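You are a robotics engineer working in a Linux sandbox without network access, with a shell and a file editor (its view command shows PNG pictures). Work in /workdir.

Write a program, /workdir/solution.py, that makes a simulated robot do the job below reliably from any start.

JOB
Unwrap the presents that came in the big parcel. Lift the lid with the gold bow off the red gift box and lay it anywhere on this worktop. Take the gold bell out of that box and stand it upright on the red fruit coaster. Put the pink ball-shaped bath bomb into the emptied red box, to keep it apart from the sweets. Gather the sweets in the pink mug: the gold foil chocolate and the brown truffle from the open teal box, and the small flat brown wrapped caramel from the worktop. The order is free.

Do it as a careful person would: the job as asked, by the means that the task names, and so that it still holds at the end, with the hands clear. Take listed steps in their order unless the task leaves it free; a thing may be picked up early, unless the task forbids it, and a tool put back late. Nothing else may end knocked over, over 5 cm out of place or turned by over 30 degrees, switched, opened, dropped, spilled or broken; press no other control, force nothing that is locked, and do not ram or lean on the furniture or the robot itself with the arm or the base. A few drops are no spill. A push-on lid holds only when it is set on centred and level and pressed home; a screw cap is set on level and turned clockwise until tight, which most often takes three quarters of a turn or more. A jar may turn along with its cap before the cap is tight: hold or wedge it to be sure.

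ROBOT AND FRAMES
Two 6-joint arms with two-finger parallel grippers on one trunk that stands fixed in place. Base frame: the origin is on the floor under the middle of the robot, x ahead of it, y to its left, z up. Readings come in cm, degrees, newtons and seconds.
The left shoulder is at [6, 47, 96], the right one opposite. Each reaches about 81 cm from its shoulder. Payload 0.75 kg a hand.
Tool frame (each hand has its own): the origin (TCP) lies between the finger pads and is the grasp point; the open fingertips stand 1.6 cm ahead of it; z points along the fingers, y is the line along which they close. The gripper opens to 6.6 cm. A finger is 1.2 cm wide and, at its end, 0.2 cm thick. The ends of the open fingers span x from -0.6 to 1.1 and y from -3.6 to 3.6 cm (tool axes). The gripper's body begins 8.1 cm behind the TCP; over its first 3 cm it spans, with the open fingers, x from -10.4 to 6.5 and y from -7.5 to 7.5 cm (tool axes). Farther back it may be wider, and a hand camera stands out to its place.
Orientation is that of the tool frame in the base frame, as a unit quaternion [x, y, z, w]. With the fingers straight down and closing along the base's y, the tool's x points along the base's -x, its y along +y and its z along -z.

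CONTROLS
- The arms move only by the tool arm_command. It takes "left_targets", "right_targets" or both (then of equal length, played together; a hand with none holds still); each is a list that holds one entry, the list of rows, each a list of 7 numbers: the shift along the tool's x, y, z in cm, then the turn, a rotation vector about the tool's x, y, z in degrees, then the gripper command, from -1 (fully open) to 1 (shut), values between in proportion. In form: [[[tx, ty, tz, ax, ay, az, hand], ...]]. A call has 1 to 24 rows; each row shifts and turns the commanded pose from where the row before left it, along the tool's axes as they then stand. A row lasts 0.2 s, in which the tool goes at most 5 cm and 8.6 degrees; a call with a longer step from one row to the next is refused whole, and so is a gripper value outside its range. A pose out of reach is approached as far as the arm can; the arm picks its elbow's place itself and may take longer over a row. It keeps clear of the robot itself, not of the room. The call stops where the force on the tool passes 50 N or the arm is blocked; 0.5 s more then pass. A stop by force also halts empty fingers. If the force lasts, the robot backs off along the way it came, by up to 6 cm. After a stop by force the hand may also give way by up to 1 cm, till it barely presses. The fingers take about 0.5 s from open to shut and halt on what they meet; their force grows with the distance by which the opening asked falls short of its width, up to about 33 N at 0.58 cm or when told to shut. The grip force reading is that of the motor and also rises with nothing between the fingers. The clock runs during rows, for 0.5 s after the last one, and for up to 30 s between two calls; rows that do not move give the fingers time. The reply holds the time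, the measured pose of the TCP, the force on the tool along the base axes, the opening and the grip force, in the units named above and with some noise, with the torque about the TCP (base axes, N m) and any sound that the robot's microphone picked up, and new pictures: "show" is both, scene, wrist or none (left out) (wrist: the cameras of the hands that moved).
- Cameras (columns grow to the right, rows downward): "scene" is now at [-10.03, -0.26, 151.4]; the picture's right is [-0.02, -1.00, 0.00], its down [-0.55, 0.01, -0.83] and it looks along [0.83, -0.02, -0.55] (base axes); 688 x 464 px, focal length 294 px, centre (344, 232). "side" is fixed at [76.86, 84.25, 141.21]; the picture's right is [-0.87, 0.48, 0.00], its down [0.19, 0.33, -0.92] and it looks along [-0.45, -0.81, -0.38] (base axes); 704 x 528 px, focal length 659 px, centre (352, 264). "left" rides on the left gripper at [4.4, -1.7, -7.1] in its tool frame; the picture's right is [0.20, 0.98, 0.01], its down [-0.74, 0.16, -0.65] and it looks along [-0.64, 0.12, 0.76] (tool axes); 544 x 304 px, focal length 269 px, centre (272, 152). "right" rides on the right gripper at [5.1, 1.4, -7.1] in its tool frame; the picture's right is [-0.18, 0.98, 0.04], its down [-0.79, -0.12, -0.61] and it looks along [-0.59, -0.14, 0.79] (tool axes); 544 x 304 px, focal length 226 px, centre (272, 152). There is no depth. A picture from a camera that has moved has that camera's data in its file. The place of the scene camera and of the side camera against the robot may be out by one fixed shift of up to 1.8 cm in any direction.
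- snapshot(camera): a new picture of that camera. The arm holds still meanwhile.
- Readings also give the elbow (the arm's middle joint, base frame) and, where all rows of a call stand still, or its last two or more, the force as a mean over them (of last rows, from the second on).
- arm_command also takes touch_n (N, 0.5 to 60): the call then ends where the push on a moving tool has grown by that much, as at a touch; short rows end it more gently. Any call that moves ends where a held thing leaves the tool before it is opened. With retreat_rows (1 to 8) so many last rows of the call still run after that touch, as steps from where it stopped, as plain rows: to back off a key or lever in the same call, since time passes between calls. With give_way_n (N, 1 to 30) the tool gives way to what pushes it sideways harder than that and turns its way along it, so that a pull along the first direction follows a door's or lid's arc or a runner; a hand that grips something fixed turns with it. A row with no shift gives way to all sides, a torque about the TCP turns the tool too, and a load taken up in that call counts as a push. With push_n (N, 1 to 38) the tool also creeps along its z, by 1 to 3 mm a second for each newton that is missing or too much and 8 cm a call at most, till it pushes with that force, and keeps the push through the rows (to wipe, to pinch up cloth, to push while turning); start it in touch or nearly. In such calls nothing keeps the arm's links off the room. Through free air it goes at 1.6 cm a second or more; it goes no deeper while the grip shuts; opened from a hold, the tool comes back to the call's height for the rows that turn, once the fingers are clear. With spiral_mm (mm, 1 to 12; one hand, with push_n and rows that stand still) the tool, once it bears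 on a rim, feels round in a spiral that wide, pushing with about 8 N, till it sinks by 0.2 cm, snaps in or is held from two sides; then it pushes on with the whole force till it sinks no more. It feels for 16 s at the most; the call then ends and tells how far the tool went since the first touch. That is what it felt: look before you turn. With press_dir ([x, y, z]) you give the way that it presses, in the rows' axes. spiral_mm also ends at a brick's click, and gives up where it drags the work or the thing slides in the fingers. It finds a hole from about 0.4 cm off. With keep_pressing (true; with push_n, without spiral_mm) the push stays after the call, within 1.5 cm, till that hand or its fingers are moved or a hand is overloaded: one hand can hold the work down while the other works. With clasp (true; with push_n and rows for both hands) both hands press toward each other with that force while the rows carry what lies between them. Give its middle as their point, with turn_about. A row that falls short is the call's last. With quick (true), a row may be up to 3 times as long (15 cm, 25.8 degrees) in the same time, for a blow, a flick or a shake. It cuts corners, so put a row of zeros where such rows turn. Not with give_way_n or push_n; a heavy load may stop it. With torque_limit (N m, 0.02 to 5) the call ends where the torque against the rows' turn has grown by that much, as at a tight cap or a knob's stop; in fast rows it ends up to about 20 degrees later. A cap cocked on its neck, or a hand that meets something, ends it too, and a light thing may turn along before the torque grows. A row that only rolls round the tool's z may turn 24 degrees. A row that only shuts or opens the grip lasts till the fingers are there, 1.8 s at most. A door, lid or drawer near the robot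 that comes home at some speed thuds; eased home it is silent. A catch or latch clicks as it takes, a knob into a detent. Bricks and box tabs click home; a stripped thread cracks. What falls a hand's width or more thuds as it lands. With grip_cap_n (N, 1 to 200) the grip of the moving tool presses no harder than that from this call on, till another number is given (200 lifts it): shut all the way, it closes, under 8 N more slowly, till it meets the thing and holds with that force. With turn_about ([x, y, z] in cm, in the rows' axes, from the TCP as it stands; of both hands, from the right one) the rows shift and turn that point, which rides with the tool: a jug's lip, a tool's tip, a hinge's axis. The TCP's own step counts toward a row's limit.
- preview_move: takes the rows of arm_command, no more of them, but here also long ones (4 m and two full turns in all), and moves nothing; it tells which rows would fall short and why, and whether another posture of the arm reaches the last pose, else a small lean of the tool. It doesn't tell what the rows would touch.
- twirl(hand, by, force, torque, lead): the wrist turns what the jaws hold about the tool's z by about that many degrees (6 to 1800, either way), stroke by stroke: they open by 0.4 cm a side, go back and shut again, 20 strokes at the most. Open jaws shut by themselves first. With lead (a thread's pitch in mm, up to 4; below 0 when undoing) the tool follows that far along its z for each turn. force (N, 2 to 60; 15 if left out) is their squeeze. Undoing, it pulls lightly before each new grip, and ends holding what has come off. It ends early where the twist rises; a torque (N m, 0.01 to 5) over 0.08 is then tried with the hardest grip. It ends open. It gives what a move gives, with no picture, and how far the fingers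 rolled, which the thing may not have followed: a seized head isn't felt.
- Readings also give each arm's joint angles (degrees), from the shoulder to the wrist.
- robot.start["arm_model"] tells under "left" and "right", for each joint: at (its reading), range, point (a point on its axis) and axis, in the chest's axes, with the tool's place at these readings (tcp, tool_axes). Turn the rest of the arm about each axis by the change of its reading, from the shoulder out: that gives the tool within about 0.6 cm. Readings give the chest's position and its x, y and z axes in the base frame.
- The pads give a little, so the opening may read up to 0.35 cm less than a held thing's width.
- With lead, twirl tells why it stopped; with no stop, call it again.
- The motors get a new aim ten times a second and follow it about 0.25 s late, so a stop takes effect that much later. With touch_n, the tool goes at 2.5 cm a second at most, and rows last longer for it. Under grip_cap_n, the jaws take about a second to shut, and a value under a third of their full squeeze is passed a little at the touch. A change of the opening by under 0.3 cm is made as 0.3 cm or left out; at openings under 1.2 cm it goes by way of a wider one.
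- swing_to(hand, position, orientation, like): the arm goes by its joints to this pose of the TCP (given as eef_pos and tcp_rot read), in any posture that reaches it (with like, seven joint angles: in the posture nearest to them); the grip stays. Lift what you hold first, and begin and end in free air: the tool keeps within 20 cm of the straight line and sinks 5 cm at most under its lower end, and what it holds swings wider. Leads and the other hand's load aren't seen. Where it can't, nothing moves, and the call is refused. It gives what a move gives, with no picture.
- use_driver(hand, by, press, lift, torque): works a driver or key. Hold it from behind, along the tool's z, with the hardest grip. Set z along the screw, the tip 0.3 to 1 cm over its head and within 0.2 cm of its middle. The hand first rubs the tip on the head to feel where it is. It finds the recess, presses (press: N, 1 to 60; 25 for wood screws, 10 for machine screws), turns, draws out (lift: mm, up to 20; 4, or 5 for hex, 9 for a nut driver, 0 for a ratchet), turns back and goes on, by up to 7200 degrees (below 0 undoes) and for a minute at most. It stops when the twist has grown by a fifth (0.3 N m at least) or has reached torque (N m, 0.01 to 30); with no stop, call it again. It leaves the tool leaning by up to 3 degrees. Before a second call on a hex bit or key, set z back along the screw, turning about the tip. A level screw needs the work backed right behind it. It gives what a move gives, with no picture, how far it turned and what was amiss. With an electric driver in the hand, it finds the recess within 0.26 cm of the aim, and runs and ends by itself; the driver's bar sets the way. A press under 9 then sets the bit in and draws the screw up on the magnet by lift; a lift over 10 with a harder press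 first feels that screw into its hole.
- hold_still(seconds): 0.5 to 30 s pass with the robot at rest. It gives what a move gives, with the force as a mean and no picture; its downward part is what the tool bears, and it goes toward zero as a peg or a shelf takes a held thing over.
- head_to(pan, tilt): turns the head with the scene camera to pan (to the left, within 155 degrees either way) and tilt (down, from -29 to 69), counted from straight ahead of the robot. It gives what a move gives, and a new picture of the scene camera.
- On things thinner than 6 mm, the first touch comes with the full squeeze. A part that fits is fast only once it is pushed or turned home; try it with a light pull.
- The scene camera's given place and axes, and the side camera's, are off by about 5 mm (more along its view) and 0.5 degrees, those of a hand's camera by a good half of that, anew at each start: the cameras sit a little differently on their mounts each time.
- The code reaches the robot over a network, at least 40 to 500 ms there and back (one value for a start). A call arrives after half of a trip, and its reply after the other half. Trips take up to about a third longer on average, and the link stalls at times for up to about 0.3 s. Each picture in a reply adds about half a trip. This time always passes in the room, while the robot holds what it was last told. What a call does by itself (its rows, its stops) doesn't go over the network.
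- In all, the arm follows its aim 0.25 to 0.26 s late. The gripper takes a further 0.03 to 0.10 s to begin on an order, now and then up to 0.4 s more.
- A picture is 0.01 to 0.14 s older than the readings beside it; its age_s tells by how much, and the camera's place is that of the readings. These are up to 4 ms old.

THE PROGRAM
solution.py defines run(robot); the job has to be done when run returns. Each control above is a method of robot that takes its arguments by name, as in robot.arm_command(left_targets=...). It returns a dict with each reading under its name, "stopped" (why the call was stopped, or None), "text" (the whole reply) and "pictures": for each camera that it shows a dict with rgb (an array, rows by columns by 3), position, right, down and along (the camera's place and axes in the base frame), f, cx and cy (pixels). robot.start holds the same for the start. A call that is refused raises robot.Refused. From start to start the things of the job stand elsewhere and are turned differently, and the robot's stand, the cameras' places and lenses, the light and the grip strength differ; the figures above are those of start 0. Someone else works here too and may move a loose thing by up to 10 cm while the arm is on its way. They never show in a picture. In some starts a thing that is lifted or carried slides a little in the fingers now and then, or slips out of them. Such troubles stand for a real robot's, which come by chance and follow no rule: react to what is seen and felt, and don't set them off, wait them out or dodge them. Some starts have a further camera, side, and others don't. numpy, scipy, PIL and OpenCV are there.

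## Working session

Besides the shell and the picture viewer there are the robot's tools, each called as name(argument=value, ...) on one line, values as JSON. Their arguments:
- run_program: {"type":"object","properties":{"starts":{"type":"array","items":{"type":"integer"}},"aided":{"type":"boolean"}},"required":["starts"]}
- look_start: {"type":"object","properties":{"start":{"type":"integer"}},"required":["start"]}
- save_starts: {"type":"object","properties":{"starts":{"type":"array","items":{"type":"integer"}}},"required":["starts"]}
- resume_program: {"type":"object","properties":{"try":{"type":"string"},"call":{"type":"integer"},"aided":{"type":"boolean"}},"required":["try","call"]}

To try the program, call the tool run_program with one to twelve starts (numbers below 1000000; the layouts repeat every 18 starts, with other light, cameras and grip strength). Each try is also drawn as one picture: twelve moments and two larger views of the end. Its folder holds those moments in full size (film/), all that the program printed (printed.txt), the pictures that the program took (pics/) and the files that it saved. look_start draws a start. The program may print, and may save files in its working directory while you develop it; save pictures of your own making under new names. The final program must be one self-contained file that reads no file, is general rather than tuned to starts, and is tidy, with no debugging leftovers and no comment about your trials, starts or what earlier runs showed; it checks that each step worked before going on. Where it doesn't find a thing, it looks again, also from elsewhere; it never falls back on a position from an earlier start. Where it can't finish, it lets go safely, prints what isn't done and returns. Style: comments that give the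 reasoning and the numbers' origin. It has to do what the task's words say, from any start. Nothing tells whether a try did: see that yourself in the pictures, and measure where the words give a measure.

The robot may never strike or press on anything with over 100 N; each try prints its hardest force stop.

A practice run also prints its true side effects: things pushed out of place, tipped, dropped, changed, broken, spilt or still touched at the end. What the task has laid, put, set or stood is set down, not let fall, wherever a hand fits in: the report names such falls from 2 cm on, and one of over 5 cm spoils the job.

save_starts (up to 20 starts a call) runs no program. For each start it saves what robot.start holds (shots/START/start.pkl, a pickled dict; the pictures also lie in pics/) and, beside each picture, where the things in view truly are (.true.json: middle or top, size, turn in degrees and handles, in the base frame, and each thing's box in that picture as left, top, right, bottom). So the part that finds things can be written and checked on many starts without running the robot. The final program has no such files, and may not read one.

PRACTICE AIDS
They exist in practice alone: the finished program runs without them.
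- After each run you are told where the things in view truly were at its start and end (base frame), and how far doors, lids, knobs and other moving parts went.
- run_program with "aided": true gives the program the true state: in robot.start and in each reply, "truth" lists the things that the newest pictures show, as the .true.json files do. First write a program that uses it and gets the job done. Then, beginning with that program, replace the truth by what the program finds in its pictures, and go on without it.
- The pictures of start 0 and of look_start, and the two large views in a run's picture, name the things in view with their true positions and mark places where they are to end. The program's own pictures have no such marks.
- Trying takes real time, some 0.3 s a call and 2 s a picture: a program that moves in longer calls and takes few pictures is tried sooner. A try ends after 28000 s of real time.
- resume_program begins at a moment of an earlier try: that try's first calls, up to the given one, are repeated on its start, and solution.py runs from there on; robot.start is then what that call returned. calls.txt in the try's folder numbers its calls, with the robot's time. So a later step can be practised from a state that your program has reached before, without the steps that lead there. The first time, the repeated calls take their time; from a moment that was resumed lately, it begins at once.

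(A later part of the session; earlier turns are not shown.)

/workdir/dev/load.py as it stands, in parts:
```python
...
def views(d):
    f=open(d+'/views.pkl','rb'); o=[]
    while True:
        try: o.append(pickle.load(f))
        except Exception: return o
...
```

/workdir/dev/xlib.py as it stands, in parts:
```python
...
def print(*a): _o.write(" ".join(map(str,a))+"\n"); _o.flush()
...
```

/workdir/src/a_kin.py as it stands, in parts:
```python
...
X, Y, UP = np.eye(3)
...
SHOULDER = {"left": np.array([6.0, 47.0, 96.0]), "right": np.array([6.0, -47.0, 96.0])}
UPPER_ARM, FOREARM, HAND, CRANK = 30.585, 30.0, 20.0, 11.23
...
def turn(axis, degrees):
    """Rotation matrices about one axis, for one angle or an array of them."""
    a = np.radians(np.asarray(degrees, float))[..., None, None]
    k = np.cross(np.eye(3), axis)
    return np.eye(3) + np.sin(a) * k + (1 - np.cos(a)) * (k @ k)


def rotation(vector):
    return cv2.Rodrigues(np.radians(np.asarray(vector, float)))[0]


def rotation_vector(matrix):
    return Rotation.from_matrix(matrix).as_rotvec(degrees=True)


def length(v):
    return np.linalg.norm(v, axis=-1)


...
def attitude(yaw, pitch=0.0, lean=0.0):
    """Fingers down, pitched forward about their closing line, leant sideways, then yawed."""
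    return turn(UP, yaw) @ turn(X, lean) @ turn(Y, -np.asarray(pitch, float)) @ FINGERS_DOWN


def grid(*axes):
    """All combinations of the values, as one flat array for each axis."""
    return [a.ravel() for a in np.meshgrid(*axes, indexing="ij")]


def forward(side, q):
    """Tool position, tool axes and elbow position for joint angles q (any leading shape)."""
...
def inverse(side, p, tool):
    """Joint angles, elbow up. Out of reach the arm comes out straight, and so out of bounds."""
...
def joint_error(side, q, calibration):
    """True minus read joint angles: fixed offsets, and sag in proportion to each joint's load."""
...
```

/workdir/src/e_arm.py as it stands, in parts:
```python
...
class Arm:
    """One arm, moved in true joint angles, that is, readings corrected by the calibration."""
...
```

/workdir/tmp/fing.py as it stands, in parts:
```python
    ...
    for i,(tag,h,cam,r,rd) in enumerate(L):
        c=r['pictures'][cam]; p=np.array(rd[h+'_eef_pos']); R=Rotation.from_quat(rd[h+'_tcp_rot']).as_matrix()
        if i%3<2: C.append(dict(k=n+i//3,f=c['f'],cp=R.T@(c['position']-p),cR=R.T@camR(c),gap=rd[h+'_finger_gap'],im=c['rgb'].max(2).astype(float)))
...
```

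View /workdir/tmp/a.png

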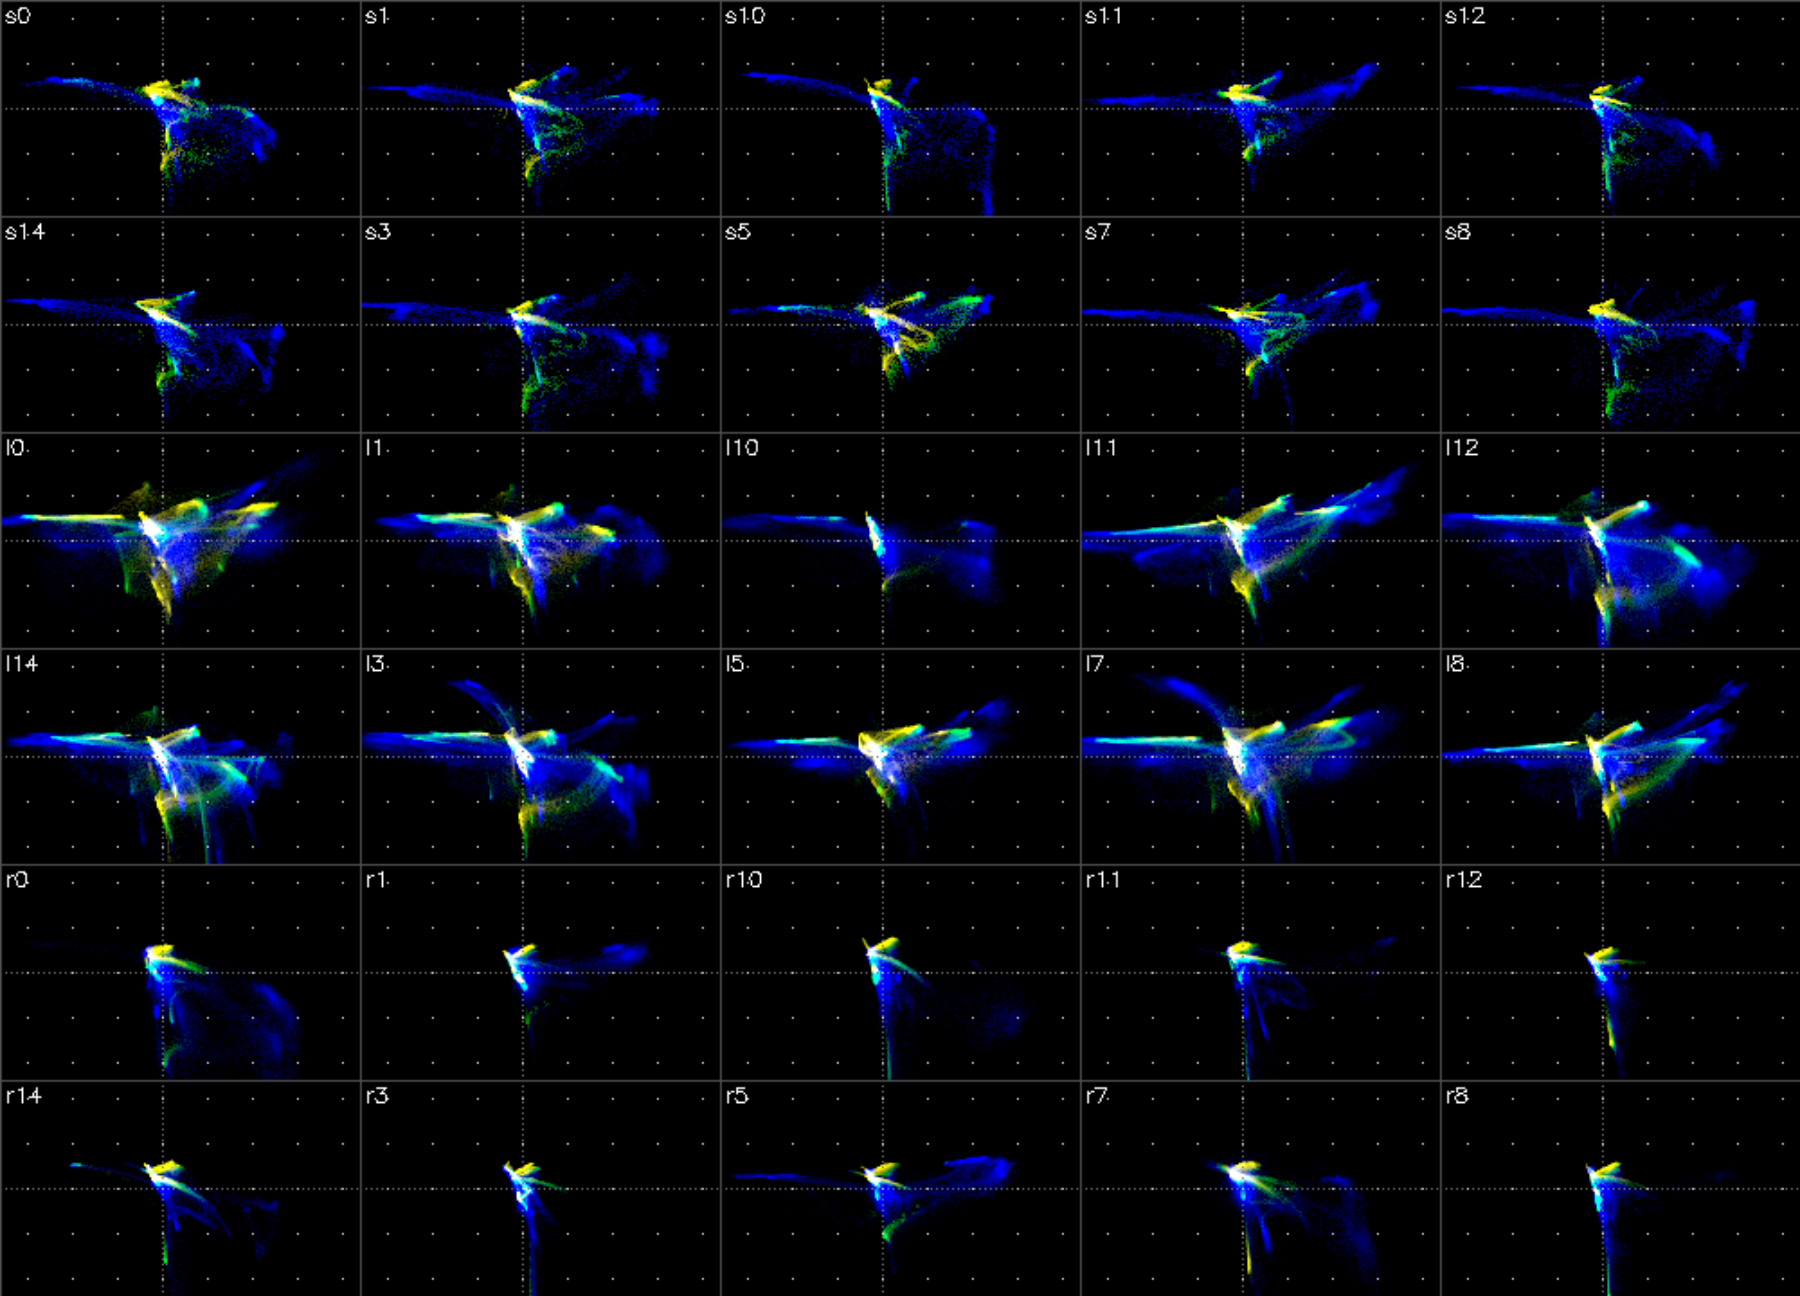

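```bash
cd /workdir; cat > src/b_shapes.py <<'E'


# ---------------------------------------------------------------------------------------- shapes

def block(xs, ys, zs):
    return np.array(list(itertools.product(xs, ys, zs)), float)


def square(side, low, high):
    return block((-side / 2, side / 2), (-side / 2, side / 2), (low, high))


def lathe(profile, count=28):
    """Corner points of a round body, from (radius, height) pairs."""
    a = np.linspace(0, 2 * np.pi, count, endpoint=False)
    return np.vstack([np.c_[r * np.cos(a), r * np.sin(a), np.full(count, z)] for r, z in profile])


def ball(width, height):
    a = np.linspace(0.1, np.pi - 0.1, 13)
    return lathe(zip(width / 2 * np.sin(a), height / 2 * (1 - np.cos(a))))


class Kind:
    """How a thing looks: convex parts about its foot, and the colour class that fills them."""

    def __init__(self, parts, colour, period=0, size_spread=0.005, hollow=None):
        self.parts, self.colour, self.size_spread = parts, colour, size_spread
        self.period = period  # the turn after which it looks the same; 0 for a round thing
        self.hollow = hollow  # an opening that shows another colour
        points = np.vstack(parts)
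        self.low, self.high = points.min(0), points.max(0)


# The goods' catalogue sizes. Each thing's own scale is estimated as well, within size_spread.
BOX_SIDE, BOX_HEIGHT, TEAL_SIDE, TEAL_HEIGHT, BOX_FLOOR, BOX_WALL = 13.1, 9.7, 10.1, 6.2, 0.4, 0.3
LID_SIDE, LID_HEIGHT, LID_SEAT, BOW_HEIGHT = 13.8, 2.4, 7.5, 1.8
MUG_RADIUS, MUG_HEIGHT, MUG_WALL, MUG_FLOOR = 3.9, 9.5, 0.4, 1.0
COASTER_HEIGHT = 0.4
KINDS = {
    "gift": Kind([square(BOX_SIDE, 0, BOX_HEIGHT), square(LID_SIDE, LID_SEAT, LID_SEAT + LID_HEIGHT)], "red", 90),
    "red box": Kind([square(BOX_SIDE, 0, BOX_HEIGHT)], "red", 90),
    "lid": Kind([square(LID_SIDE, 0, LID_HEIGHT)], "red", 90),
    "teal box": Kind([square(TEAL_SIDE, 0, TEAL_HEIGHT)], "teal", 90),
    "mug": Kind([lathe([(3.1, 0), (3.6, 0.35), (3.85, 1.2), (MUG_RADIUS, MUG_HEIGHT - 0.1)])], "pink",
                hollow=lathe([(MUG_RADIUS, MUG_HEIGHT - 0.1)])),
    "coaster": Kind([np.vstack([lathe([(1.3, 0), (1.3, COASTER_HEIGHT)], 12) + corner
                                for corner in square(7.2, 0, 0)[::2]])], "colourful", 90),
    "bath bomb": Kind([ball(5.9, 5.75), lathe([(3.13, 2.7), (3.13, 3.05)])], "pale pink", size_spread=0.05),
    "truffle": Kind([ball(3.1, 2.2)], "not teal", size_spread=0.02),
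    "foil chocolate": Kind([ball(2.35, 1.8)], "not teal", size_spread=0.02),
    "caramel": Kind([np.vstack([block((-4.7, 4.7), (-0.8, 0.8), (0.6,)),
                                block((-2.0, 2.0), (-1.4, 1.4), (0.2, 1.2)),
                                block((-1.7, 1.7), (-0.7, 0.7), (0, 1.8))])], "mottled", 180),
}


def placed(points, state, worktop):
    """A thing's points in the base frame; state: x, y, foot over worktop, yaw, width and height scale."""
    a = np.radians(state[3])
    c, s = np.cos(a) * state[4], np.sin(a) * state[4]
    return points @ np.array([[c, s, 0], [-s, c, 0], [0, 0, state[5]]]) + [state[0], state[1], state[2] + worktop]


# Sections of a finger in the tool frame, measured in pictures: z, x from and to, and how far its
# inner and outer faces lie outside half the gap.
FINGER = np.array([[1.45, -0.04, 0.97, 0.0, 0.1], [-2.0, -1.18, 1.6, 0.28, 1.67], [-3.4, -1.9, 1.85, 0.45, 2.4],
                   [-5.3, -2.7, 2.9, 0.7, 2.8], [-6.4, -2.0, 2.2, 0.85, 2.85], [-8.1, -2.0, 2.0, 0.9, 2.85]])
# The rest of the hand: the fingers' rail, the motor, and the large bracket on the side of -x.
HAND_BLOCKS = [block((-2.1, 2.1), (-7.6, 7.6), (-10.6, -7.9)), block((-3.8, 3.0), (-3.0, 3.0), (-22.0, -10.6)),
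               block((-12.0, -3.8), (-2.4, 2.4), (-15.5, -9.8))]


def finger_slice(i, gap, sign):
    return np.vstack([block((x0, x1), sign * (gap / 2 + np.array([y0, y1])), (z,))
                      for z, x0, x1, y0, y1 in FINGER[i:i + 2]])


def hand_parts(gap):
    return [finger_slice(i, gap, sign) for sign in (-1, 1) for i in range(len(FINGER) - 1)] + HAND_BLOCKS
E
cat > src/c_vision.py <<'E'


# ------------------------------------------------------------------------------ estimation, vision

class Belief:
    """A Gaussian over named groups of unknowns."""

    def __init__(self):
        self.mean, self.cov, self.slots = np.zeros(0), np.zeros((0, 0)), {}

    def __getitem__(self, name):
        return self.mean[self.slots[name]]

    def set(self, name, mean, spread):
        """Add a group, or start it afresh."""
        if name not in self.slots:
            self.slots[name] = len(self.mean) + np.arange(len(mean))
            self.mean, self.cov = np.pad(self.mean, (0, len(mean))), np.pad(self.cov, (0, len(mean)))
        at = self.slots[name]
        self.mean[at] = mean
        self.cov[at, :] = self.cov[:, at] = 0
        self.loosen(name, spread)

    def loosen(self, name, spread):
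        at = self.slots[name]
        self.cov[at, at] += np.square(spread)

    def pick(self, name):
        return np.eye(len(self.mean))[self.slots[name]]

    def condition(self, h, change, cov):
        """Take in that the quantities h @ mean have changed by so much and now have this covariance."""
        prior = h @ self.cov @ h.T
        gain = np.linalg.solve(prior, h @ self.cov).T
        self.mean = self.mean + gain @ change
        self.cov = self.cov - gain @ (prior - cov) @ gain.T
        self.cov = (self.cov + self.cov.T) / 2


def robust_fit(residuals, u, prior_info, noise, cutoff):
    """Gauss-Newton from u, with a prior about zero and Cauchy weights. Gives u and its covariance."""
    for _ in range(4):
        r = residuals(u)
        jacobian = np.stack([(residuals(u + 1e-3 * step) - r) / 1e-3 for step in np.eye(len(u))], 1)
        weights = 1 / (1 + (r / cutoff) ** 2) / noise ** 2
        cov = np.linalg.inv(prior_info + jacobian.T @ (jacobian * weights[:, None]))
        u = u - cov @ (prior_info @ u + jacobian.T @ (weights * r))
    return u, cov


def sample(image, uv):
    """The image at the pixels uv (any leading shape); 0 outside it."""
    flat = uv.reshape(-1, 2).astype(np.float32)
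    rows = np.pad(flat, ((0, -len(flat) % 256), (0, 0))).reshape(-1, 256, 2)
    values = cv2.remap(image.astype(np.float32, copy=False), rows, None, cv2.INTER_LINEAR)
    return values.reshape(-1, *image.shape[2:])[:len(flat)].reshape(uv.shape[:-1] + image.shape[2:])


def disc(radius):
    return cv2.getStructuringElement(cv2.MORPH_ELLIPSE, (2 * int(radius) + 1,) * 2)


def grown(mask, radius):
    return cv2.dilate(mask.astype(np.uint8), disc(radius)) > 0


def closed(mask, radius):
    return cv2.morphologyEx(mask.astype(np.uint8), cv2.MORPH_CLOSE, disc(radius)) > 0


def filled(shape, polygons, origin=(0, 0)):
    mask = np.zeros(shape, np.uint8)
    for polygon in polygons:
        cv2.fillConvexPoly(mask, np.round((polygon - origin) * 4).astype(np.int32), 1, shift=2)
    return mask > 0


def hull(uv):
    return cv2.convexHull(uv.astype(np.float32), returnPoints=False)[:, 0]


def outline_points(parts, project):
    """Points of the parts that lie on their common outline, their pixels and the outward normals."""
    pixels = [project(part) for part in parts]
    rings = [hull(uv) for uv in pixels]
    points, normals = [], []
    for k, (part, uv, ring) in enumerate(zip(parts, pixels, rings)):
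        after = np.roll(ring, -1)
        sides = uv[after] - uv[ring]
        marks = np.r_[0, np.cumsum(length(sides))]
        at = np.interp(np.arange(0.5, 96) / 96 * marks[-1], marks, np.arange(len(marks)))
        i, t = at.astype(int), (at % 1)[:, None]
        normal = sides[i, ::-1] * [1, -1] / length(sides[i])[:, None]
        normal *= np.sign(np.sum(normal * (uv[ring[i]] - uv.mean(0)), 1))[:, None]
        point = part[ring[i]] * (1 - t) + part[after[i]] * t
        others = [pixels[j][rings[j]].astype(np.float32) for j in range(len(parts)) if j != k]
        outer = [all(cv2.pointPolygonTest(other, tuple(map(float, p)), False) < 0 for other in others)
                 for p in project(point)]
        points.append(point[outer])
        normals.append(normal[outer])
    points = np.vstack(points)
    return points, project(points), np.vstack(normals)


class View:
    """One picture, with what is needed to tell where its camera truly was."""

    def __init__(self, camera, picture, belief, arms):
        self.camera, self.belief, self.f = camera, belief, picture["f"]
        self.rgb = np.ascontiguousarray(picture["rgb"])
        self.shape = self.rgb.shape[:2]
        self.centre = np.array([picture["cx"], picture["cy"]]) - 0.5
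        u, _, vt = np.linalg.svd(np.stack([picture["right"], picture["down"], picture["along"]], 1))
        self.given = np.array(picture["position"], float), u @ vt
        self.postures = {side: (arm.motors, arm.gap) for side, arm in arms.items()}
        if camera in arms:
            arm = arms[camera]
            self.given = arm.read_axes.T @ (self.given[0] - arm.read_p), arm.read_axes.T @ self.given[1]
        self.smooth = cv2.GaussianBlur(self.rgb.astype(np.float32), (0, 0), 0.8)
        self.wobble, self.masks = np.zeros(6), {}
        self.refresh()

    def mount(self, calibration):
        """The camera's place and axes on what carries it."""
        return self.given[0] + calibration[-6:-3], self.given[1] @ rotation(calibration[-3:])

    def pose_for(self, calibration):
        position, axes = self.mount(calibration)
        if self.camera in self.postures:
            q = self.postures[self.camera][0]
            p, tool, _ = forward(self.camera, q + joint_error(self.camera, q, calibration))
            position, axes = p + tool @ position, tool @ axes
        return position + self.wobble[:3], rotation(self.wobble[3:]) @ axes

    def refresh(self):
        self.position, self.axes = self.pose_for(self.belief[self.camera])

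    def pose_jacobian(self):
        """How the camera's shift and turn depend on all the unknowns."""
        calibration = self.belief[self.camera]
        poses = [self.pose_for(calibration + 0.01 * step) for step in np.eye(len(calibration))]
        shifts = np.array([p - self.position for p, _ in poses])
        turns = rotation_vector(np.array([axes @ self.axes.T for _, axes in poses]))
        return np.hstack([shifts, turns]).T / 0.01 @ self.belief.pick(self.camera) + self.belief.pick("wobble")

    def depth(self, points):
        return (points - self.position) @ self.axes[:, 2]

    def project(self, points, pose=None):
        position, axes = pose or (self.position, self.axes)
        d = (points - position) @ axes
        return np.clip(d[..., :2] / np.maximum(d[..., 2:], 0.2) * self.f + self.centre, -2e4, 2e4)

    def on_level(self, uv, z):
        """Where the rays of these pixels meet the height z."""
        rays = (uv - self.centre) / self.f @ self.axes[:, :2].T + self.axes[:, 2]
        return self.position + rays * ((z - self.position[2]) / np.minimum(rays[..., 2:], -1e-3))

    def polygon(self, points):
        """The outline of a convex part, cut off just before the lens."""
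        d = self.depth(points) - 0.4
        if d.min() < 0:
            a, b = grid(np.flatnonzero(d > 0), np.flatnonzero(d < 0))
            cuts = points[a] + (points[b] - points[a]) * (d[a] / (d[a] - d[b]))[:, None]
            points = np.vstack([points[d > 0], cuts])
        uv = self.project(points)
        return uv[hull(uv)]

    def cover(self, parts):
        return filled(self.shape, [self.polygon(part) for part in parts if self.depth(part).max() > 0.5])

    def robot_cover(self):
        """The pixels that the robot's own arms hide."""
        parts = []
        for side, (q, gap) in self.postures.items():
            p, tool, elbow = forward(side, q + joint_error(side, q, self.belief[side]))
            parts += [p + part @ tool.T for part in hand_parts(gap)]
            if side != self.camera:
                joint = square(7.0, -3.5, 3.5)
                parts += [np.vstack([joint + elbow, joint + end]) for end in (SHOULDER[side], p - HAND * tool[:, 2])]
        return grown(self.cover(parts), 4)

    def balance(self, cast):
        """Colours as log ratios to the worktop's, which takes out the light and the camera's cast."""
        logs = np.log(self.smooth + 3) - cast
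        self.redness, self.blueness = logs[..., 0] - logs[..., 1], logs[..., 2] - logs[..., 1]
        self.light = logs.mean(2)

    def mask(self, colour):
        if colour not in self.masks:
            self.masks[colour] = self.classify(colour)
        return self.masks[colour]

    def classify(self, colour):
        """The bounds lie midway between the clusters that these goods form in such log ratios."""
        a, b = self.redness, self.blueness
        if colour == "red":
            return closed((a > 0.45) & (b < 0.62 * a), 1)
        if colour == "gold":
            return (b < -0.22) & (a < 0.35) & (self.light > 0.2)
        if colour == "teal":
            return (a < -0.3) & (b > -0.25) & (b < 0.5)
        if colour == "not teal":
            return a > -0.25
        if colour == "pink":
            return (a > 0.1) & (a < 0.75) & (b > 0.1 + 0.25 * a)
        if colour == "pale pink":
            return (self.light > 0.65) & (b > 0.05) & (a < 0.45)
        if colour == "colourful":
            return closed(np.hypot(a, b) > 0.33, 2)
        raise KeyError(colour)

    def mask_edges(self, mask, uv, normals, reach):
        """How far along each normal the mask ends; nan where it does not."""
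        t = np.arange(-reach - 1.5, reach + 1.6, 0.5)
        inside = sample(mask, uv[:, None] + t[:, None] * normals[:, None]) > 0.5
        ends = inside[:, 3:-3] & ~inside[:, 4:-2] & inside[:, :-6] & ~inside[:, 6:]
        t = t[3:-3] + 0.25
        return np.where(ends.any(1), t[np.where(ends, np.abs(t), np.inf).argmin(1)], np.nan)

    def contrast_edges(self, uv, normals):
        """How far along each normal the colour changes fastest, close by; nan where it is even."""
        t = np.arange(-3.5, 3.6, 0.25)
        colours = sample(self.smooth, uv[:, None] + t[:, None] * normals[:, None])
        change, t = length(colours[:, 4:] - colours[:, :-4]), t[2:-2]
        crest = np.maximum(change - 0.8 * change.max(1, keepdims=True), 0) + 1e-9
        clear = (change.max(1) > 3) & (np.abs(t[change.argmax(1)]) < 2.6)
        return np.where(clear, crest @ t / crest.sum(1), np.nan)


class Sighting:
    """How well a thing in a given state explains the pixels of its colour in a view."""

    def __init__(self, view, kind, state, worktop, mask, known):
        self.state, self.score, self.fill, self.seen = state, -1.0, 0.0, 0.0
        parts = [placed(part, state, worktop) for part in kind.parts]
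        if min(view.depth(part).min() for part in parts) < 2:
            return
        polygons = [view.polygon(part) for part in parts]
        corners = np.vstack(polygons)
        area = cv2.contourArea(corners[hull(corners)].astype(np.float32))
        rim = int(np.clip(0.1 * np.sqrt(area), 2, 8))
        x0, y0 = np.clip(corners.min(0) - rim - 1, 0, view.shape[::-1]).astype(int)
        x1, y1 = np.clip(corners.max(0) + rim + 2, 0, view.shape[::-1]).astype(int)
        if x1 <= x0 or y1 <= y0:
            return
        mask, known = mask[y0:y1, x0:x1], known[y0:y1, x0:x1]
        body = filled(mask.shape, polygons, (x0, y0))
        around = (cv2.dilate(body.astype(np.uint8), np.ones((2 * rim + 1,) * 2, np.uint8)) > 0) & ~body
        self.seen = np.count_nonzero(body & known) / area
        if kind.hollow is not None:
            mouth = view.polygon(placed(kind.hollow, state, worktop))
            body &= ~filled(mask.shape, [mouth], (x0, y0))
            area = max(area - cv2.contourArea(mouth.astype(np.float32)), 0.1 * area)
        shown, hits = np.count_nonzero(body & known), np.count_nonzero(body & known & mask)
        self.fill = hits / max(shown, 1)
        self.score = (1.6 * hits - 0.6 * shown - 1.5 * np.count_nonzero(around & known & mask)) / area
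E
cat > src/d_world.py <<'E'


# ----------------------------------------------------------------------------------------- world

class World:
    """What is known about the worktop, and the looking that keeps it true."""

    # The part of the room that the arms can reach, as a grid of 1 cm.
    CELLS = np.stack(np.meshgrid(np.arange(10.0, 90.0), np.arange(-100.0, 100.0), indexing="ij"), -1)

    def __init__(self, robot):
        self.robot, self.belief = robot, Belief()
        # Spreads: joint offsets and sag that give the stated 2 to 6 degrees; the stated mounts.
        for side in SHOULDER:
            self.belief.set(side, np.zeros(16), [1.2, 1.2, 1.2, 3, 2.5, 3, 0.7, 0.7, 1, 1] + [0.35] * 6)
        self.belief.set("scene", np.zeros(6), [1.0] * 3 + [0.5] * 3)
        self.belief.set("wobble", np.zeros(6), np.ones(6))
        # A kitchen worktop is some 90 cm high; the pictures tell the rest.
        self.belief.set("worktop", [91.0], [2.0])
        self.arms = {side: Arm(robot, side, self.belief) for side in SHOULDER}
        self.standing = set()  # the things whose places are known
        self.casts = {}

    @property
    def worktop(self):
        return self.belief["worktop"][0]

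    def at(self, name, point=(0, 0, 0)):
        return placed(np.asarray(point, float), self.belief[name], self.worktop)

    def middle(self, name):
        return self.at(name, (KINDS[name].low + KINDS[name].high) / 2)

    def parts(self, name):
        return [self.at(name, part) for part in KINDS[name].parts]

    def put(self, name, state, spread):
        """Note that a thing now stands about there, to within spread cm."""
        kind = KINDS[name]
        self.belief.set(name, state, [spread, spread, 0.05, 20 if kind.period else 0.01] + [kind.size_spread] * 2)
        self.standing.add(name)

    def picture(self, camera):
        return View(camera, self.robot.snapshot(camera=camera)["pictures"][camera], self.belief, self.arms)

    def learn_cast(self, views):
        """The worktop's colour in one camera: most of the darker pixels at its level show it."""
        logs = []
        for view in views:
            uv = view.project(np.c_[self.CELLS[18:60, 40:160].reshape(-1, 2), np.full(42 * 120, self.worktop)])
            logs.append(np.log(sample(view.smooth, uv)[sample(~view.robot_cover(), uv) > 0.99] + 3))
        logs = np.vstack(logs)
        logs = logs[np.hypot(logs[:, 0] - logs[:, 1], logs[:, 2] - logs[:, 1]) < 0.75]
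        light = logs.mean(1)
        logs = logs[light < np.percentile(light, 20) + 0.7]
        self.casts[views[0].camera] = np.median(logs - logs.mean(1, keepdims=True), 0) + np.median(logs.mean(1))

    def learn_mount(self, views):
        """Where a hand's camera sits, from the fingertips, which stay sharp in a mean of its views."""
        view, side = views[0], views[0].camera
        image = cv2.GaussianBlur(np.mean([v.rgb.max(2) for v in views], 0), (0, 0), 1)
        tips = [finger_slice(0, view.postures[side][1], sign) for sign in (-1, 1)]
        h = self.belief.pick(side)[-6:]
        info, u = np.linalg.inv(h @ self.belief.cov @ h.T), np.zeros(6)

        def project(points, change):
            return view.project(points, view.mount(self.belief[side][-6:] + change))

        for reach in (25, 18, 10, 6, 3):
            points, uv, normals = outline_points(tips, lambda p: project(p, u))
            near_tip = points[:, 2] > -0.6
            points, uv, normals = points[near_tip], uv[near_tip], normals[near_tip]
            t = np.arange(-reach - 1, reach + 1.1, 0.25)
            shades = np.log(sample(image, uv[:, None] + t[:, None] * normals[:, None]) + 10)
            edges = uv + t[4:-4][(shades[:, 8:] - shades[:, :-8]).argmax(1), None] * normals
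            u, cov = robust_fit(lambda c: np.sum((project(points, c) - edges) * normals, 1), u, info,
                                2.5, reach / 4)
        self.belief.condition(h, u, cov)

    def enter(self, view):
        """Make a view ready for fitting. Play in the joints gives each one a small error of its own."""
        self.belief.set("wobble", np.zeros(6), [0.02] * 6 if view.camera == "scene" else [0.1] * 3 + [0.25] * 3)
        view.wobble = np.zeros(6)
        view.refresh()
        view.balance(self.casts[view.camera])
        view.clear = ~view.robot_cover()
        return view

    def known_pixels(self, view, name):
        """The pixels that can tell about a thing: those not taken by the robot or by other things."""
        known = view.clear
        for other in self.standing - {name}:
            parts = self.parts(other)
            if name in self.standing and self.holds(name, other):
                continue
            if name in self.standing and self.holds(other, name):
                rim = parts[0][parts[0][:, 2] > parts[0][:, 2].max() - 0.01]
                known = known & ~(view.cover(parts) & ~view.cover([rim]))
            elif (name not in self.standing or KINDS[other].colour == KINDS[name].colour or name == "coaster"
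                  or length((self.at(other) - view.position)[:2]) < length((self.at(name) - view.position)[:2])):
                known = known & ~grown(view.cover(parts), 3)
        return known

    def holds(self, vessel, name):
        """Whether the thing lies within the vessel's walls."""
        if vessel not in ("red box", "teal box", "mug") or KINDS[name].high[0] > KINDS[vessel].high[0]:
            return False
        offset = (self.at(name) - self.at(vessel)) @ turn(UP, self.belief[vessel][3])
        return np.abs(offset[:2]).max() < KINDS[vessel].high[0]

    def climb(self, view, name, state, known, step):
        """Shift and turn the thing, in ever smaller steps, to where it best covers its colour."""
        kind = KINDS[name]
        mask = view.mask(kind.colour)
        best = Sighting(view, kind, state, self.worktop, mask, known)
        moves = np.eye(6)[[0, 1, 3] if kind.period else [0, 1]] * [1, 1, 1, 9, 1, 1]
        while step > 0.1:
            tries = [Sighting(view, kind, best.state + sign * step * move, self.worktop, mask, known)
                     for move in moves for sign in (-1, 1)]
            better = max(tries, key=lambda s: s.score)
            if better.score > best.score + 1e-3:
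                best = better
            else:
                step /= 2
        return best

    def search(self, view, name, state, within=np.inf):
        """The best sighting anywhere within that distance of the state's place, or None."""
        kind, known = KINDS[name], self.known_pixels(view, name)
        corners = placed(block(*zip(kind.low, kind.high)), state * [0, 0, 1, 0, 1, 1], self.worktop)
        places = np.dstack([self.CELLS, np.zeros(self.CELLS.shape[:2])])[:, :, None] + corners
        uv = view.project(places)
        centre, half = (uv.max(2) + uv.min(2)) / 2, (uv.max(2) - uv.min(2)) / 2 + 1
        sums = cv2.integral((view.mask(kind.colour) & known).astype(np.uint8))

        def count(scale):
            (x0, y0), (x1, y1) = (np.moveaxis(np.clip(centre + s * half, 0, view.shape[::-1]).astype(int), 2, 0)
                                  for s in (-scale, scale))
            return (sums[y1, x1] - sums[y0, x1] - sums[y1, x0] + sums[y0, x0]) / (4 * half.prod(2))

        # A first guess from boxes: full of the colour inside, free of it around.
        guess = count(0.6) / 0.36 - (count(1.3) - count(0.95))
        guess[(view.depth(places).min(2) < 3) | (length(self.CELLS - state[:2]) > within)] = 0
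        peaks = np.argwhere((guess == ndimage.maximum_filter(guess, 5)) & (guess > 0.2))
        peaks = sorted(map(tuple, peaks), key=lambda ij: -guess[ij])[:4]
        found = [self.climb(view, name, np.r_[self.CELLS[ij], state[2:]], known, kind.high[0] / 3) for ij in peaks]
        return max(found, key=lambda s: s.score, default=None)

    def measure(self, view, name, state, known):
        """Fit the thing's outline to the view, together with the camera's pose.

        Gives how surprising the result is (a chi square) and the update, or None without enough edge.
        """
        kind, belief, worktop = KINDS[name], self.belief, self.worktop
        believed, mask = belief[name], view.mask(kind.colour)
        h = np.vstack([view.pose_jacobian(), belief.pick(name)])
        h[8] += belief.pick("worktop")[0]
        # The last unknown is by how many pixels blur lets the outline look too large.
        info = np.diag(np.r_[np.zeros(12), 1 / 0.4 ** 2])
        info[:12, :12] = np.linalg.inv(h @ belief.cov @ h.T)
        u = np.r_[np.zeros(6), state - believed, 0]
        pixels_per_cm = view.f / view.depth(placed(kind.high * UP / 2, state, worktop))

        def project(points, u):
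            pose = view.position + u[:3], rotation(u[3:6]) @ view.axes
            return view.project(placed(points, believed + u[6:12], worktop), pose)

        for reach in (3 + 0.5 * pixels_per_cm, 2 + 0.2 * pixels_per_cm, 0, 0):
            points, uv, normals = outline_points(kind.parts, lambda p: project(p, u))
            if reach or name == "caramel":
                offsets = view.mask_edges(mask, uv, normals, max(reach, 3))
            else:
                offsets = view.contrast_edges(uv, normals)
            edges = uv + np.nan_to_num(offsets)[:, None] * normals
            good = ~np.isnan(offsets) & (sample(known, edges + 3 * normals) > 0.99) & (sample(known, edges) > 0.99)
            if good.sum() < 16:
                return None
            points, edges, normals = points[good], edges[good], normals[good]
            # Errors run alike along an edge: a whole outline counts as 8 readings of 0.4 px and 0.5 mm.
            noise = np.hypot(0.4, (0.25 if name == "caramel" else 0.05) * pixels_per_cm) * np.sqrt(len(uv) / 8)
            u, cov = robust_fit(lambda u: np.sum((project(points, u) - edges) * normals, 1) + u[12], u, info,
                                noise, max(0.8, reach / 3))
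        return u @ info @ u, (h, u[:12], cov[:12, :12])

    def track(self, view, name, within=0.0):
        """Update a thing from a view, searching up to that far if it has moved. True if it was seen."""
        known = self.known_pixels(view, name)
        sighting = self.climb(view, name, self.belief[name], known, KINDS[name].high[0] / 4)
        if within and sighting.score < 0.5:
            other = self.search(view, name, self.belief[name], within)
            sighting = other if other and other.score > max(0.45, sighting.score) else sighting
        if sighting.fill < 0.6 or sighting.score < 0.2:
            return False
        fit = self.measure(view, name, sighting.state, known)
        if fit and fit[0] > 30 and sighting.score > 0.45:
            # Far beyond the errors: someone has moved it.
            self.put(name, sighting.state, 5.0)
            fit = self.measure(view, name, sighting.state, known)
        if not fit or fit[0] > 30:
            return False
        self.belief.condition(*fit[1])
        view.wobble = self.belief["wobble"]
        view.refresh()
        return True

    def discover(self, view, name, foot=0.0):
        """Find a thing anywhere in the view. True if it is there."""
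        self.standing.discard(name)
        sighting = self.search(view, name, np.array([0, 0, foot, 0, 1, 1.0]))
        if sighting and sighting.score > 0.5:
            self.put(name, sighting.state, 10.0)
            if self.track(view, name):
                return True
            self.standing.discard(name)
        return False
E
cat > dev/off1.py <<'E'
import sys; sys.path.insert(0,'dev'); import load; load.src(globals(),'e')
import glob,pickle,time
np.set_printoptions(precision=2,suppress=True,linewidth=200)
def truths(T):
    o={}
    for n,k in (('gift','gift box'),('teal box','gift box2'),('mug','mug'),('coaster','fruit coaster'),('bath bomb','bath bomb'),('truffle','chocolate truffle'),('foil chocolate','foil chocolate'),('caramel','wrapped caramel')):
        if k in T:
            t=T[k]; c=np.array(t['centre'])
            if n=='mug': c=c-turn(UP,t['yaw'])@[1.9,0,0]
            o[n]=np.r_[c[:2],t['foot_top_z'][0],t['yaw']]
    return o
def setup(d):
    class R: start=pickle.load(open('shots/0/start.pkl','rb'))
    W=World(R); V=[]
    for v in load.views(d):
        for s,a in W.arms.items(): a.motors=inverse(s,SHOULDER[s]+[24,0,24],attitude(0))
        if v['read']:
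            a=W.arms[v['cam']]; a.read_p,a.read_axes,a.gap=v['read']; a.motors=inverse(a.side,a.read_p,a.read_axes)
        V.append(View(v['cam'],v['pic'],W.belief,W.arms)); V[-1].tag=v['tag']
    for c in('scene','left','right'):
        vs=[v for v in V if v.camera==c and v.tag in('scene','survey')]; W.learn_cast(vs)
        if c!='scene': W.learn_mount(vs)
    return W,V,truths(pickle.load(open(d+'/T.pkl','rb')))
def draw(W,v,k=2):
    im=cv2.resize(v.rgb[...,::-1],None,fx=k,fy=k,interpolation=cv2.INTER_CUBIC)
    for n in W.standing:
        for p in W.parts(n):
            if v.depth(p).min()>1: cv2.polylines(im,[(((v.polygon(p)+.5)*k-.5)*16).astype(np.int32)],True,(0,255,0),1,shift=4)
    cs,_=cv2.findContours((~v.clear).astype(np.uint8),cv2.RETR_LIST,cv2.CHAIN_APPROX_SIMPLE); cv2.drawContours(im,[c*k for c in cs],-1,(255,0,0),1)
    return im if v.camera=='scene' else im[::-1,::-1]
def process(W,V,ims=None):
    log=''
    m0=W.measure
    def m(*a):
        r=m0(*a); m.last=r; return r
    W.measure=m
    for v in V:
        W.enter(v); log+=' |'+v.camera[0]
        for n in('gift','teal box','mug','bath bomb','coaster'):
            m.last=None
            if n=='coaster' and v.camera!='left' and n not in W.standing: continue
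            ok=W.track(v,n) if n in W.standing else W.discover(v,n)
            if m.last: log+=' '+(n[0].upper() if ok else n[0])+str(int(m.last[0]))
        if ims is not None: ims.append(draw(W,v))
    return log
if __name__=='__main__':
  for d in sorted(glob.glob('runs/007_*')):
    t0=time.time(); W,V,T=setup(d); ims=[]; log=process(W,V,ims)
    print(d[-7:],round(time.time()-t0,1),log)
    print('    ',' '.join(f'{n[:4]}{W.at(n)-T[n][:3]}' for n in sorted(W.standing) if n in T),W.belief['bath bomb'][4:]*[6.26,5.75] if 'bath bomb' in W.standing else '')
    for i,im in enumerate(ims): cv2.imwrite(f'tmp/o_{d.split("start")[1]}_{i:02}.png',im)
E
python3 dev/off1.py
```

```text
_start0 1.5  |s G0 T0 M1 B2 |l |l |l |l G0 T6 M0 C2 |l G13 T14 M1 C4 |l M2 |l G0 M3 |l T3 M0 C2 |l C3 |l C0 |r B0 |r B1 C0 |r G0 T1 M1 B3 C2 |r B0
     bath[ 0.18 -0.3   0.77] coas[0.66 0.13 0.73] gift[43.67 18.91  0.75] mug[-0.19  0.31  0.8 ] teal[0.06 0.35 0.76] [6.91 6.12]
_start1 1.2  |s G0 T1 M2 B0 |l C0 |l C0 |l T1 M1 C29 |l T5 M0 |l G0 T1 M3 |l T1 M1 |l G4 T3 M10 C2 |l T0 |l G5 |l |r B0 |r B1 |r B2 |r B0
     bath[-0.82  0.58  0.81] coas[-24.57  33.59   0.81] gift[41.16 23.81  0.8 ] mug[0.24 0.37 0.86] teal[0.22 0.6  0.79] [6.53 5.98]
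start10 0.9  |s G0 T0 M0 B0 |l M1 C0 |l T4 M11 C23 |l T0 M0 |l G2 T0 M0 |l G0 T0 |r B1 |r G0 B0 |r G0 B0 |r B0
     bath[ 0.71  0.28 -0.46] coas[-20.24  82.41  -0.46] gift[ 0.39  0.29 -0.46] mug[-0.06  0.34 -0.43] teal[ 0.28  0.18 -0.48] [6.01 5.81]
start11 1.2  |s G0 T0 M0 B2 |l T0 |l G2 T0 M1 C0 |l G0 T0 M1 |l G0 T0 M0 |l G0 T0 M0 |l |l T0 M0 |l T2 |l |l G0 T0 |r |r B0 |r G1 B0 |r B0
     bath[-0.38  0.18  0.24] coas[31.97 26.23  0.23] gift[-0.52  0.25  0.25] mug[-0.71  0.2   0.26] teal[-0.6   0.27  0.19] [6.81 6.06]
start12 1.1  |s G0 T0 M0 B0 |l M2 C0 |l G0 T7 M5 C3 |l T1 M1 C0 |l T1 M0 |l T0 M0 |l M1 |l G0 M2 |l T0 M0 |l G0 M0 |l M0 |r |r B1 |r B7 |r B1
     bath[ 0.55 -0.01  0.23] coas[-18.28  44.07   0.25] gift[46.38 19.14  0.23] mug[-0.37  1.13  0.25] teal[-0.27  1.04  0.2 ] [6.14 5.8 ]
start14 1.1  |s G0 T1 B1 |l T1 C0 |l M0 |l G13 T20 M4 |l T1 M0 |l G15 T13 |l T0 |l G2 M14 |l T0 |l G0 |l M0 |r |r |r |r
     bath[17.23 60.92  0.22] coas[19.13 37.14  0.23] gift[47.56 17.8   0.21] mug[0.94 0.37 0.26] teal[1.05 0.26 0.19] [6.57 5.48]
_start3 1.0  |s G0 T1 M2 B1 |l C0 |l T3 M3 |l T0 M1 |l T0 M0 B0 |l |l M0 |l G1 |l T0 |l G1 |l T0 |r |r B0 |r B2 |r B2
     bath[-0.73 -0.8   0.5 ] coas[-32.03  45.73   0.51] gift[44.91 20.51  0.51] mug[-0.97 -0.37  0.54] teal[-0.82 -0.28  0.5 ] [6.71 5.87]
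_start5 1.3  |s G0 T0 M1 B2 |l |l M0 |l |l T1 M2 C0 |l T0 M0 C0 |l M0 |l G3 T0 M1 |l T1 M0 C0 |l G0 |l C6 |r B0 |r T2 M0 C5 |r G0 T6 M1 |r B1
     bath[-0.97 -0.11  0.58] coas[  1.88 -37.44   0.58] gift[47.25 13.03  0.57] mug[-0.94 -0.63  0.63] teal[-0.74 -0.56  0.55] [6.74 5.61]
_start7 1.3  |s G0 T0 M2 B0 |l M0 C0 |l T2 M2 C2 |l T1 M6 |l G3 T8 M1 |l G3 T3 M1 |l T0 M1 |l T0 C1 |l T1 M1 |l G3 |l T0 B6 |r |r B1 |r G4 |r B0
     bath[ 0.3  -2.2   0.27] coas[-25.82  53.33   0.31] gift[47.41 13.03  0.3 ] mug[0.13 0.91 0.27] teal[0.59 0.91 0.26] [6.58 5.72]
_start8 1.3  |s G0 T0 M1 B0 |l T0 M0 C4 |l T1 M1 C10 |l G1 T0 M1 C9 |l G1 T1 C3 |l G1 T0 M1 |l T0 M1 C4 |l T0 M0 |l T1 M1 C2 |l C2 |l G1 C4 |r |r B1 |r G5 B0 |r B1
     bath[ 0.36 -0.19  0.47] coas[0.63 0.19 0.44] gift[0.27 0.13 0.48] mug[0.01 0.26 0.47] teal[0.12 0.16 0.46] [6.54 6.14]
```

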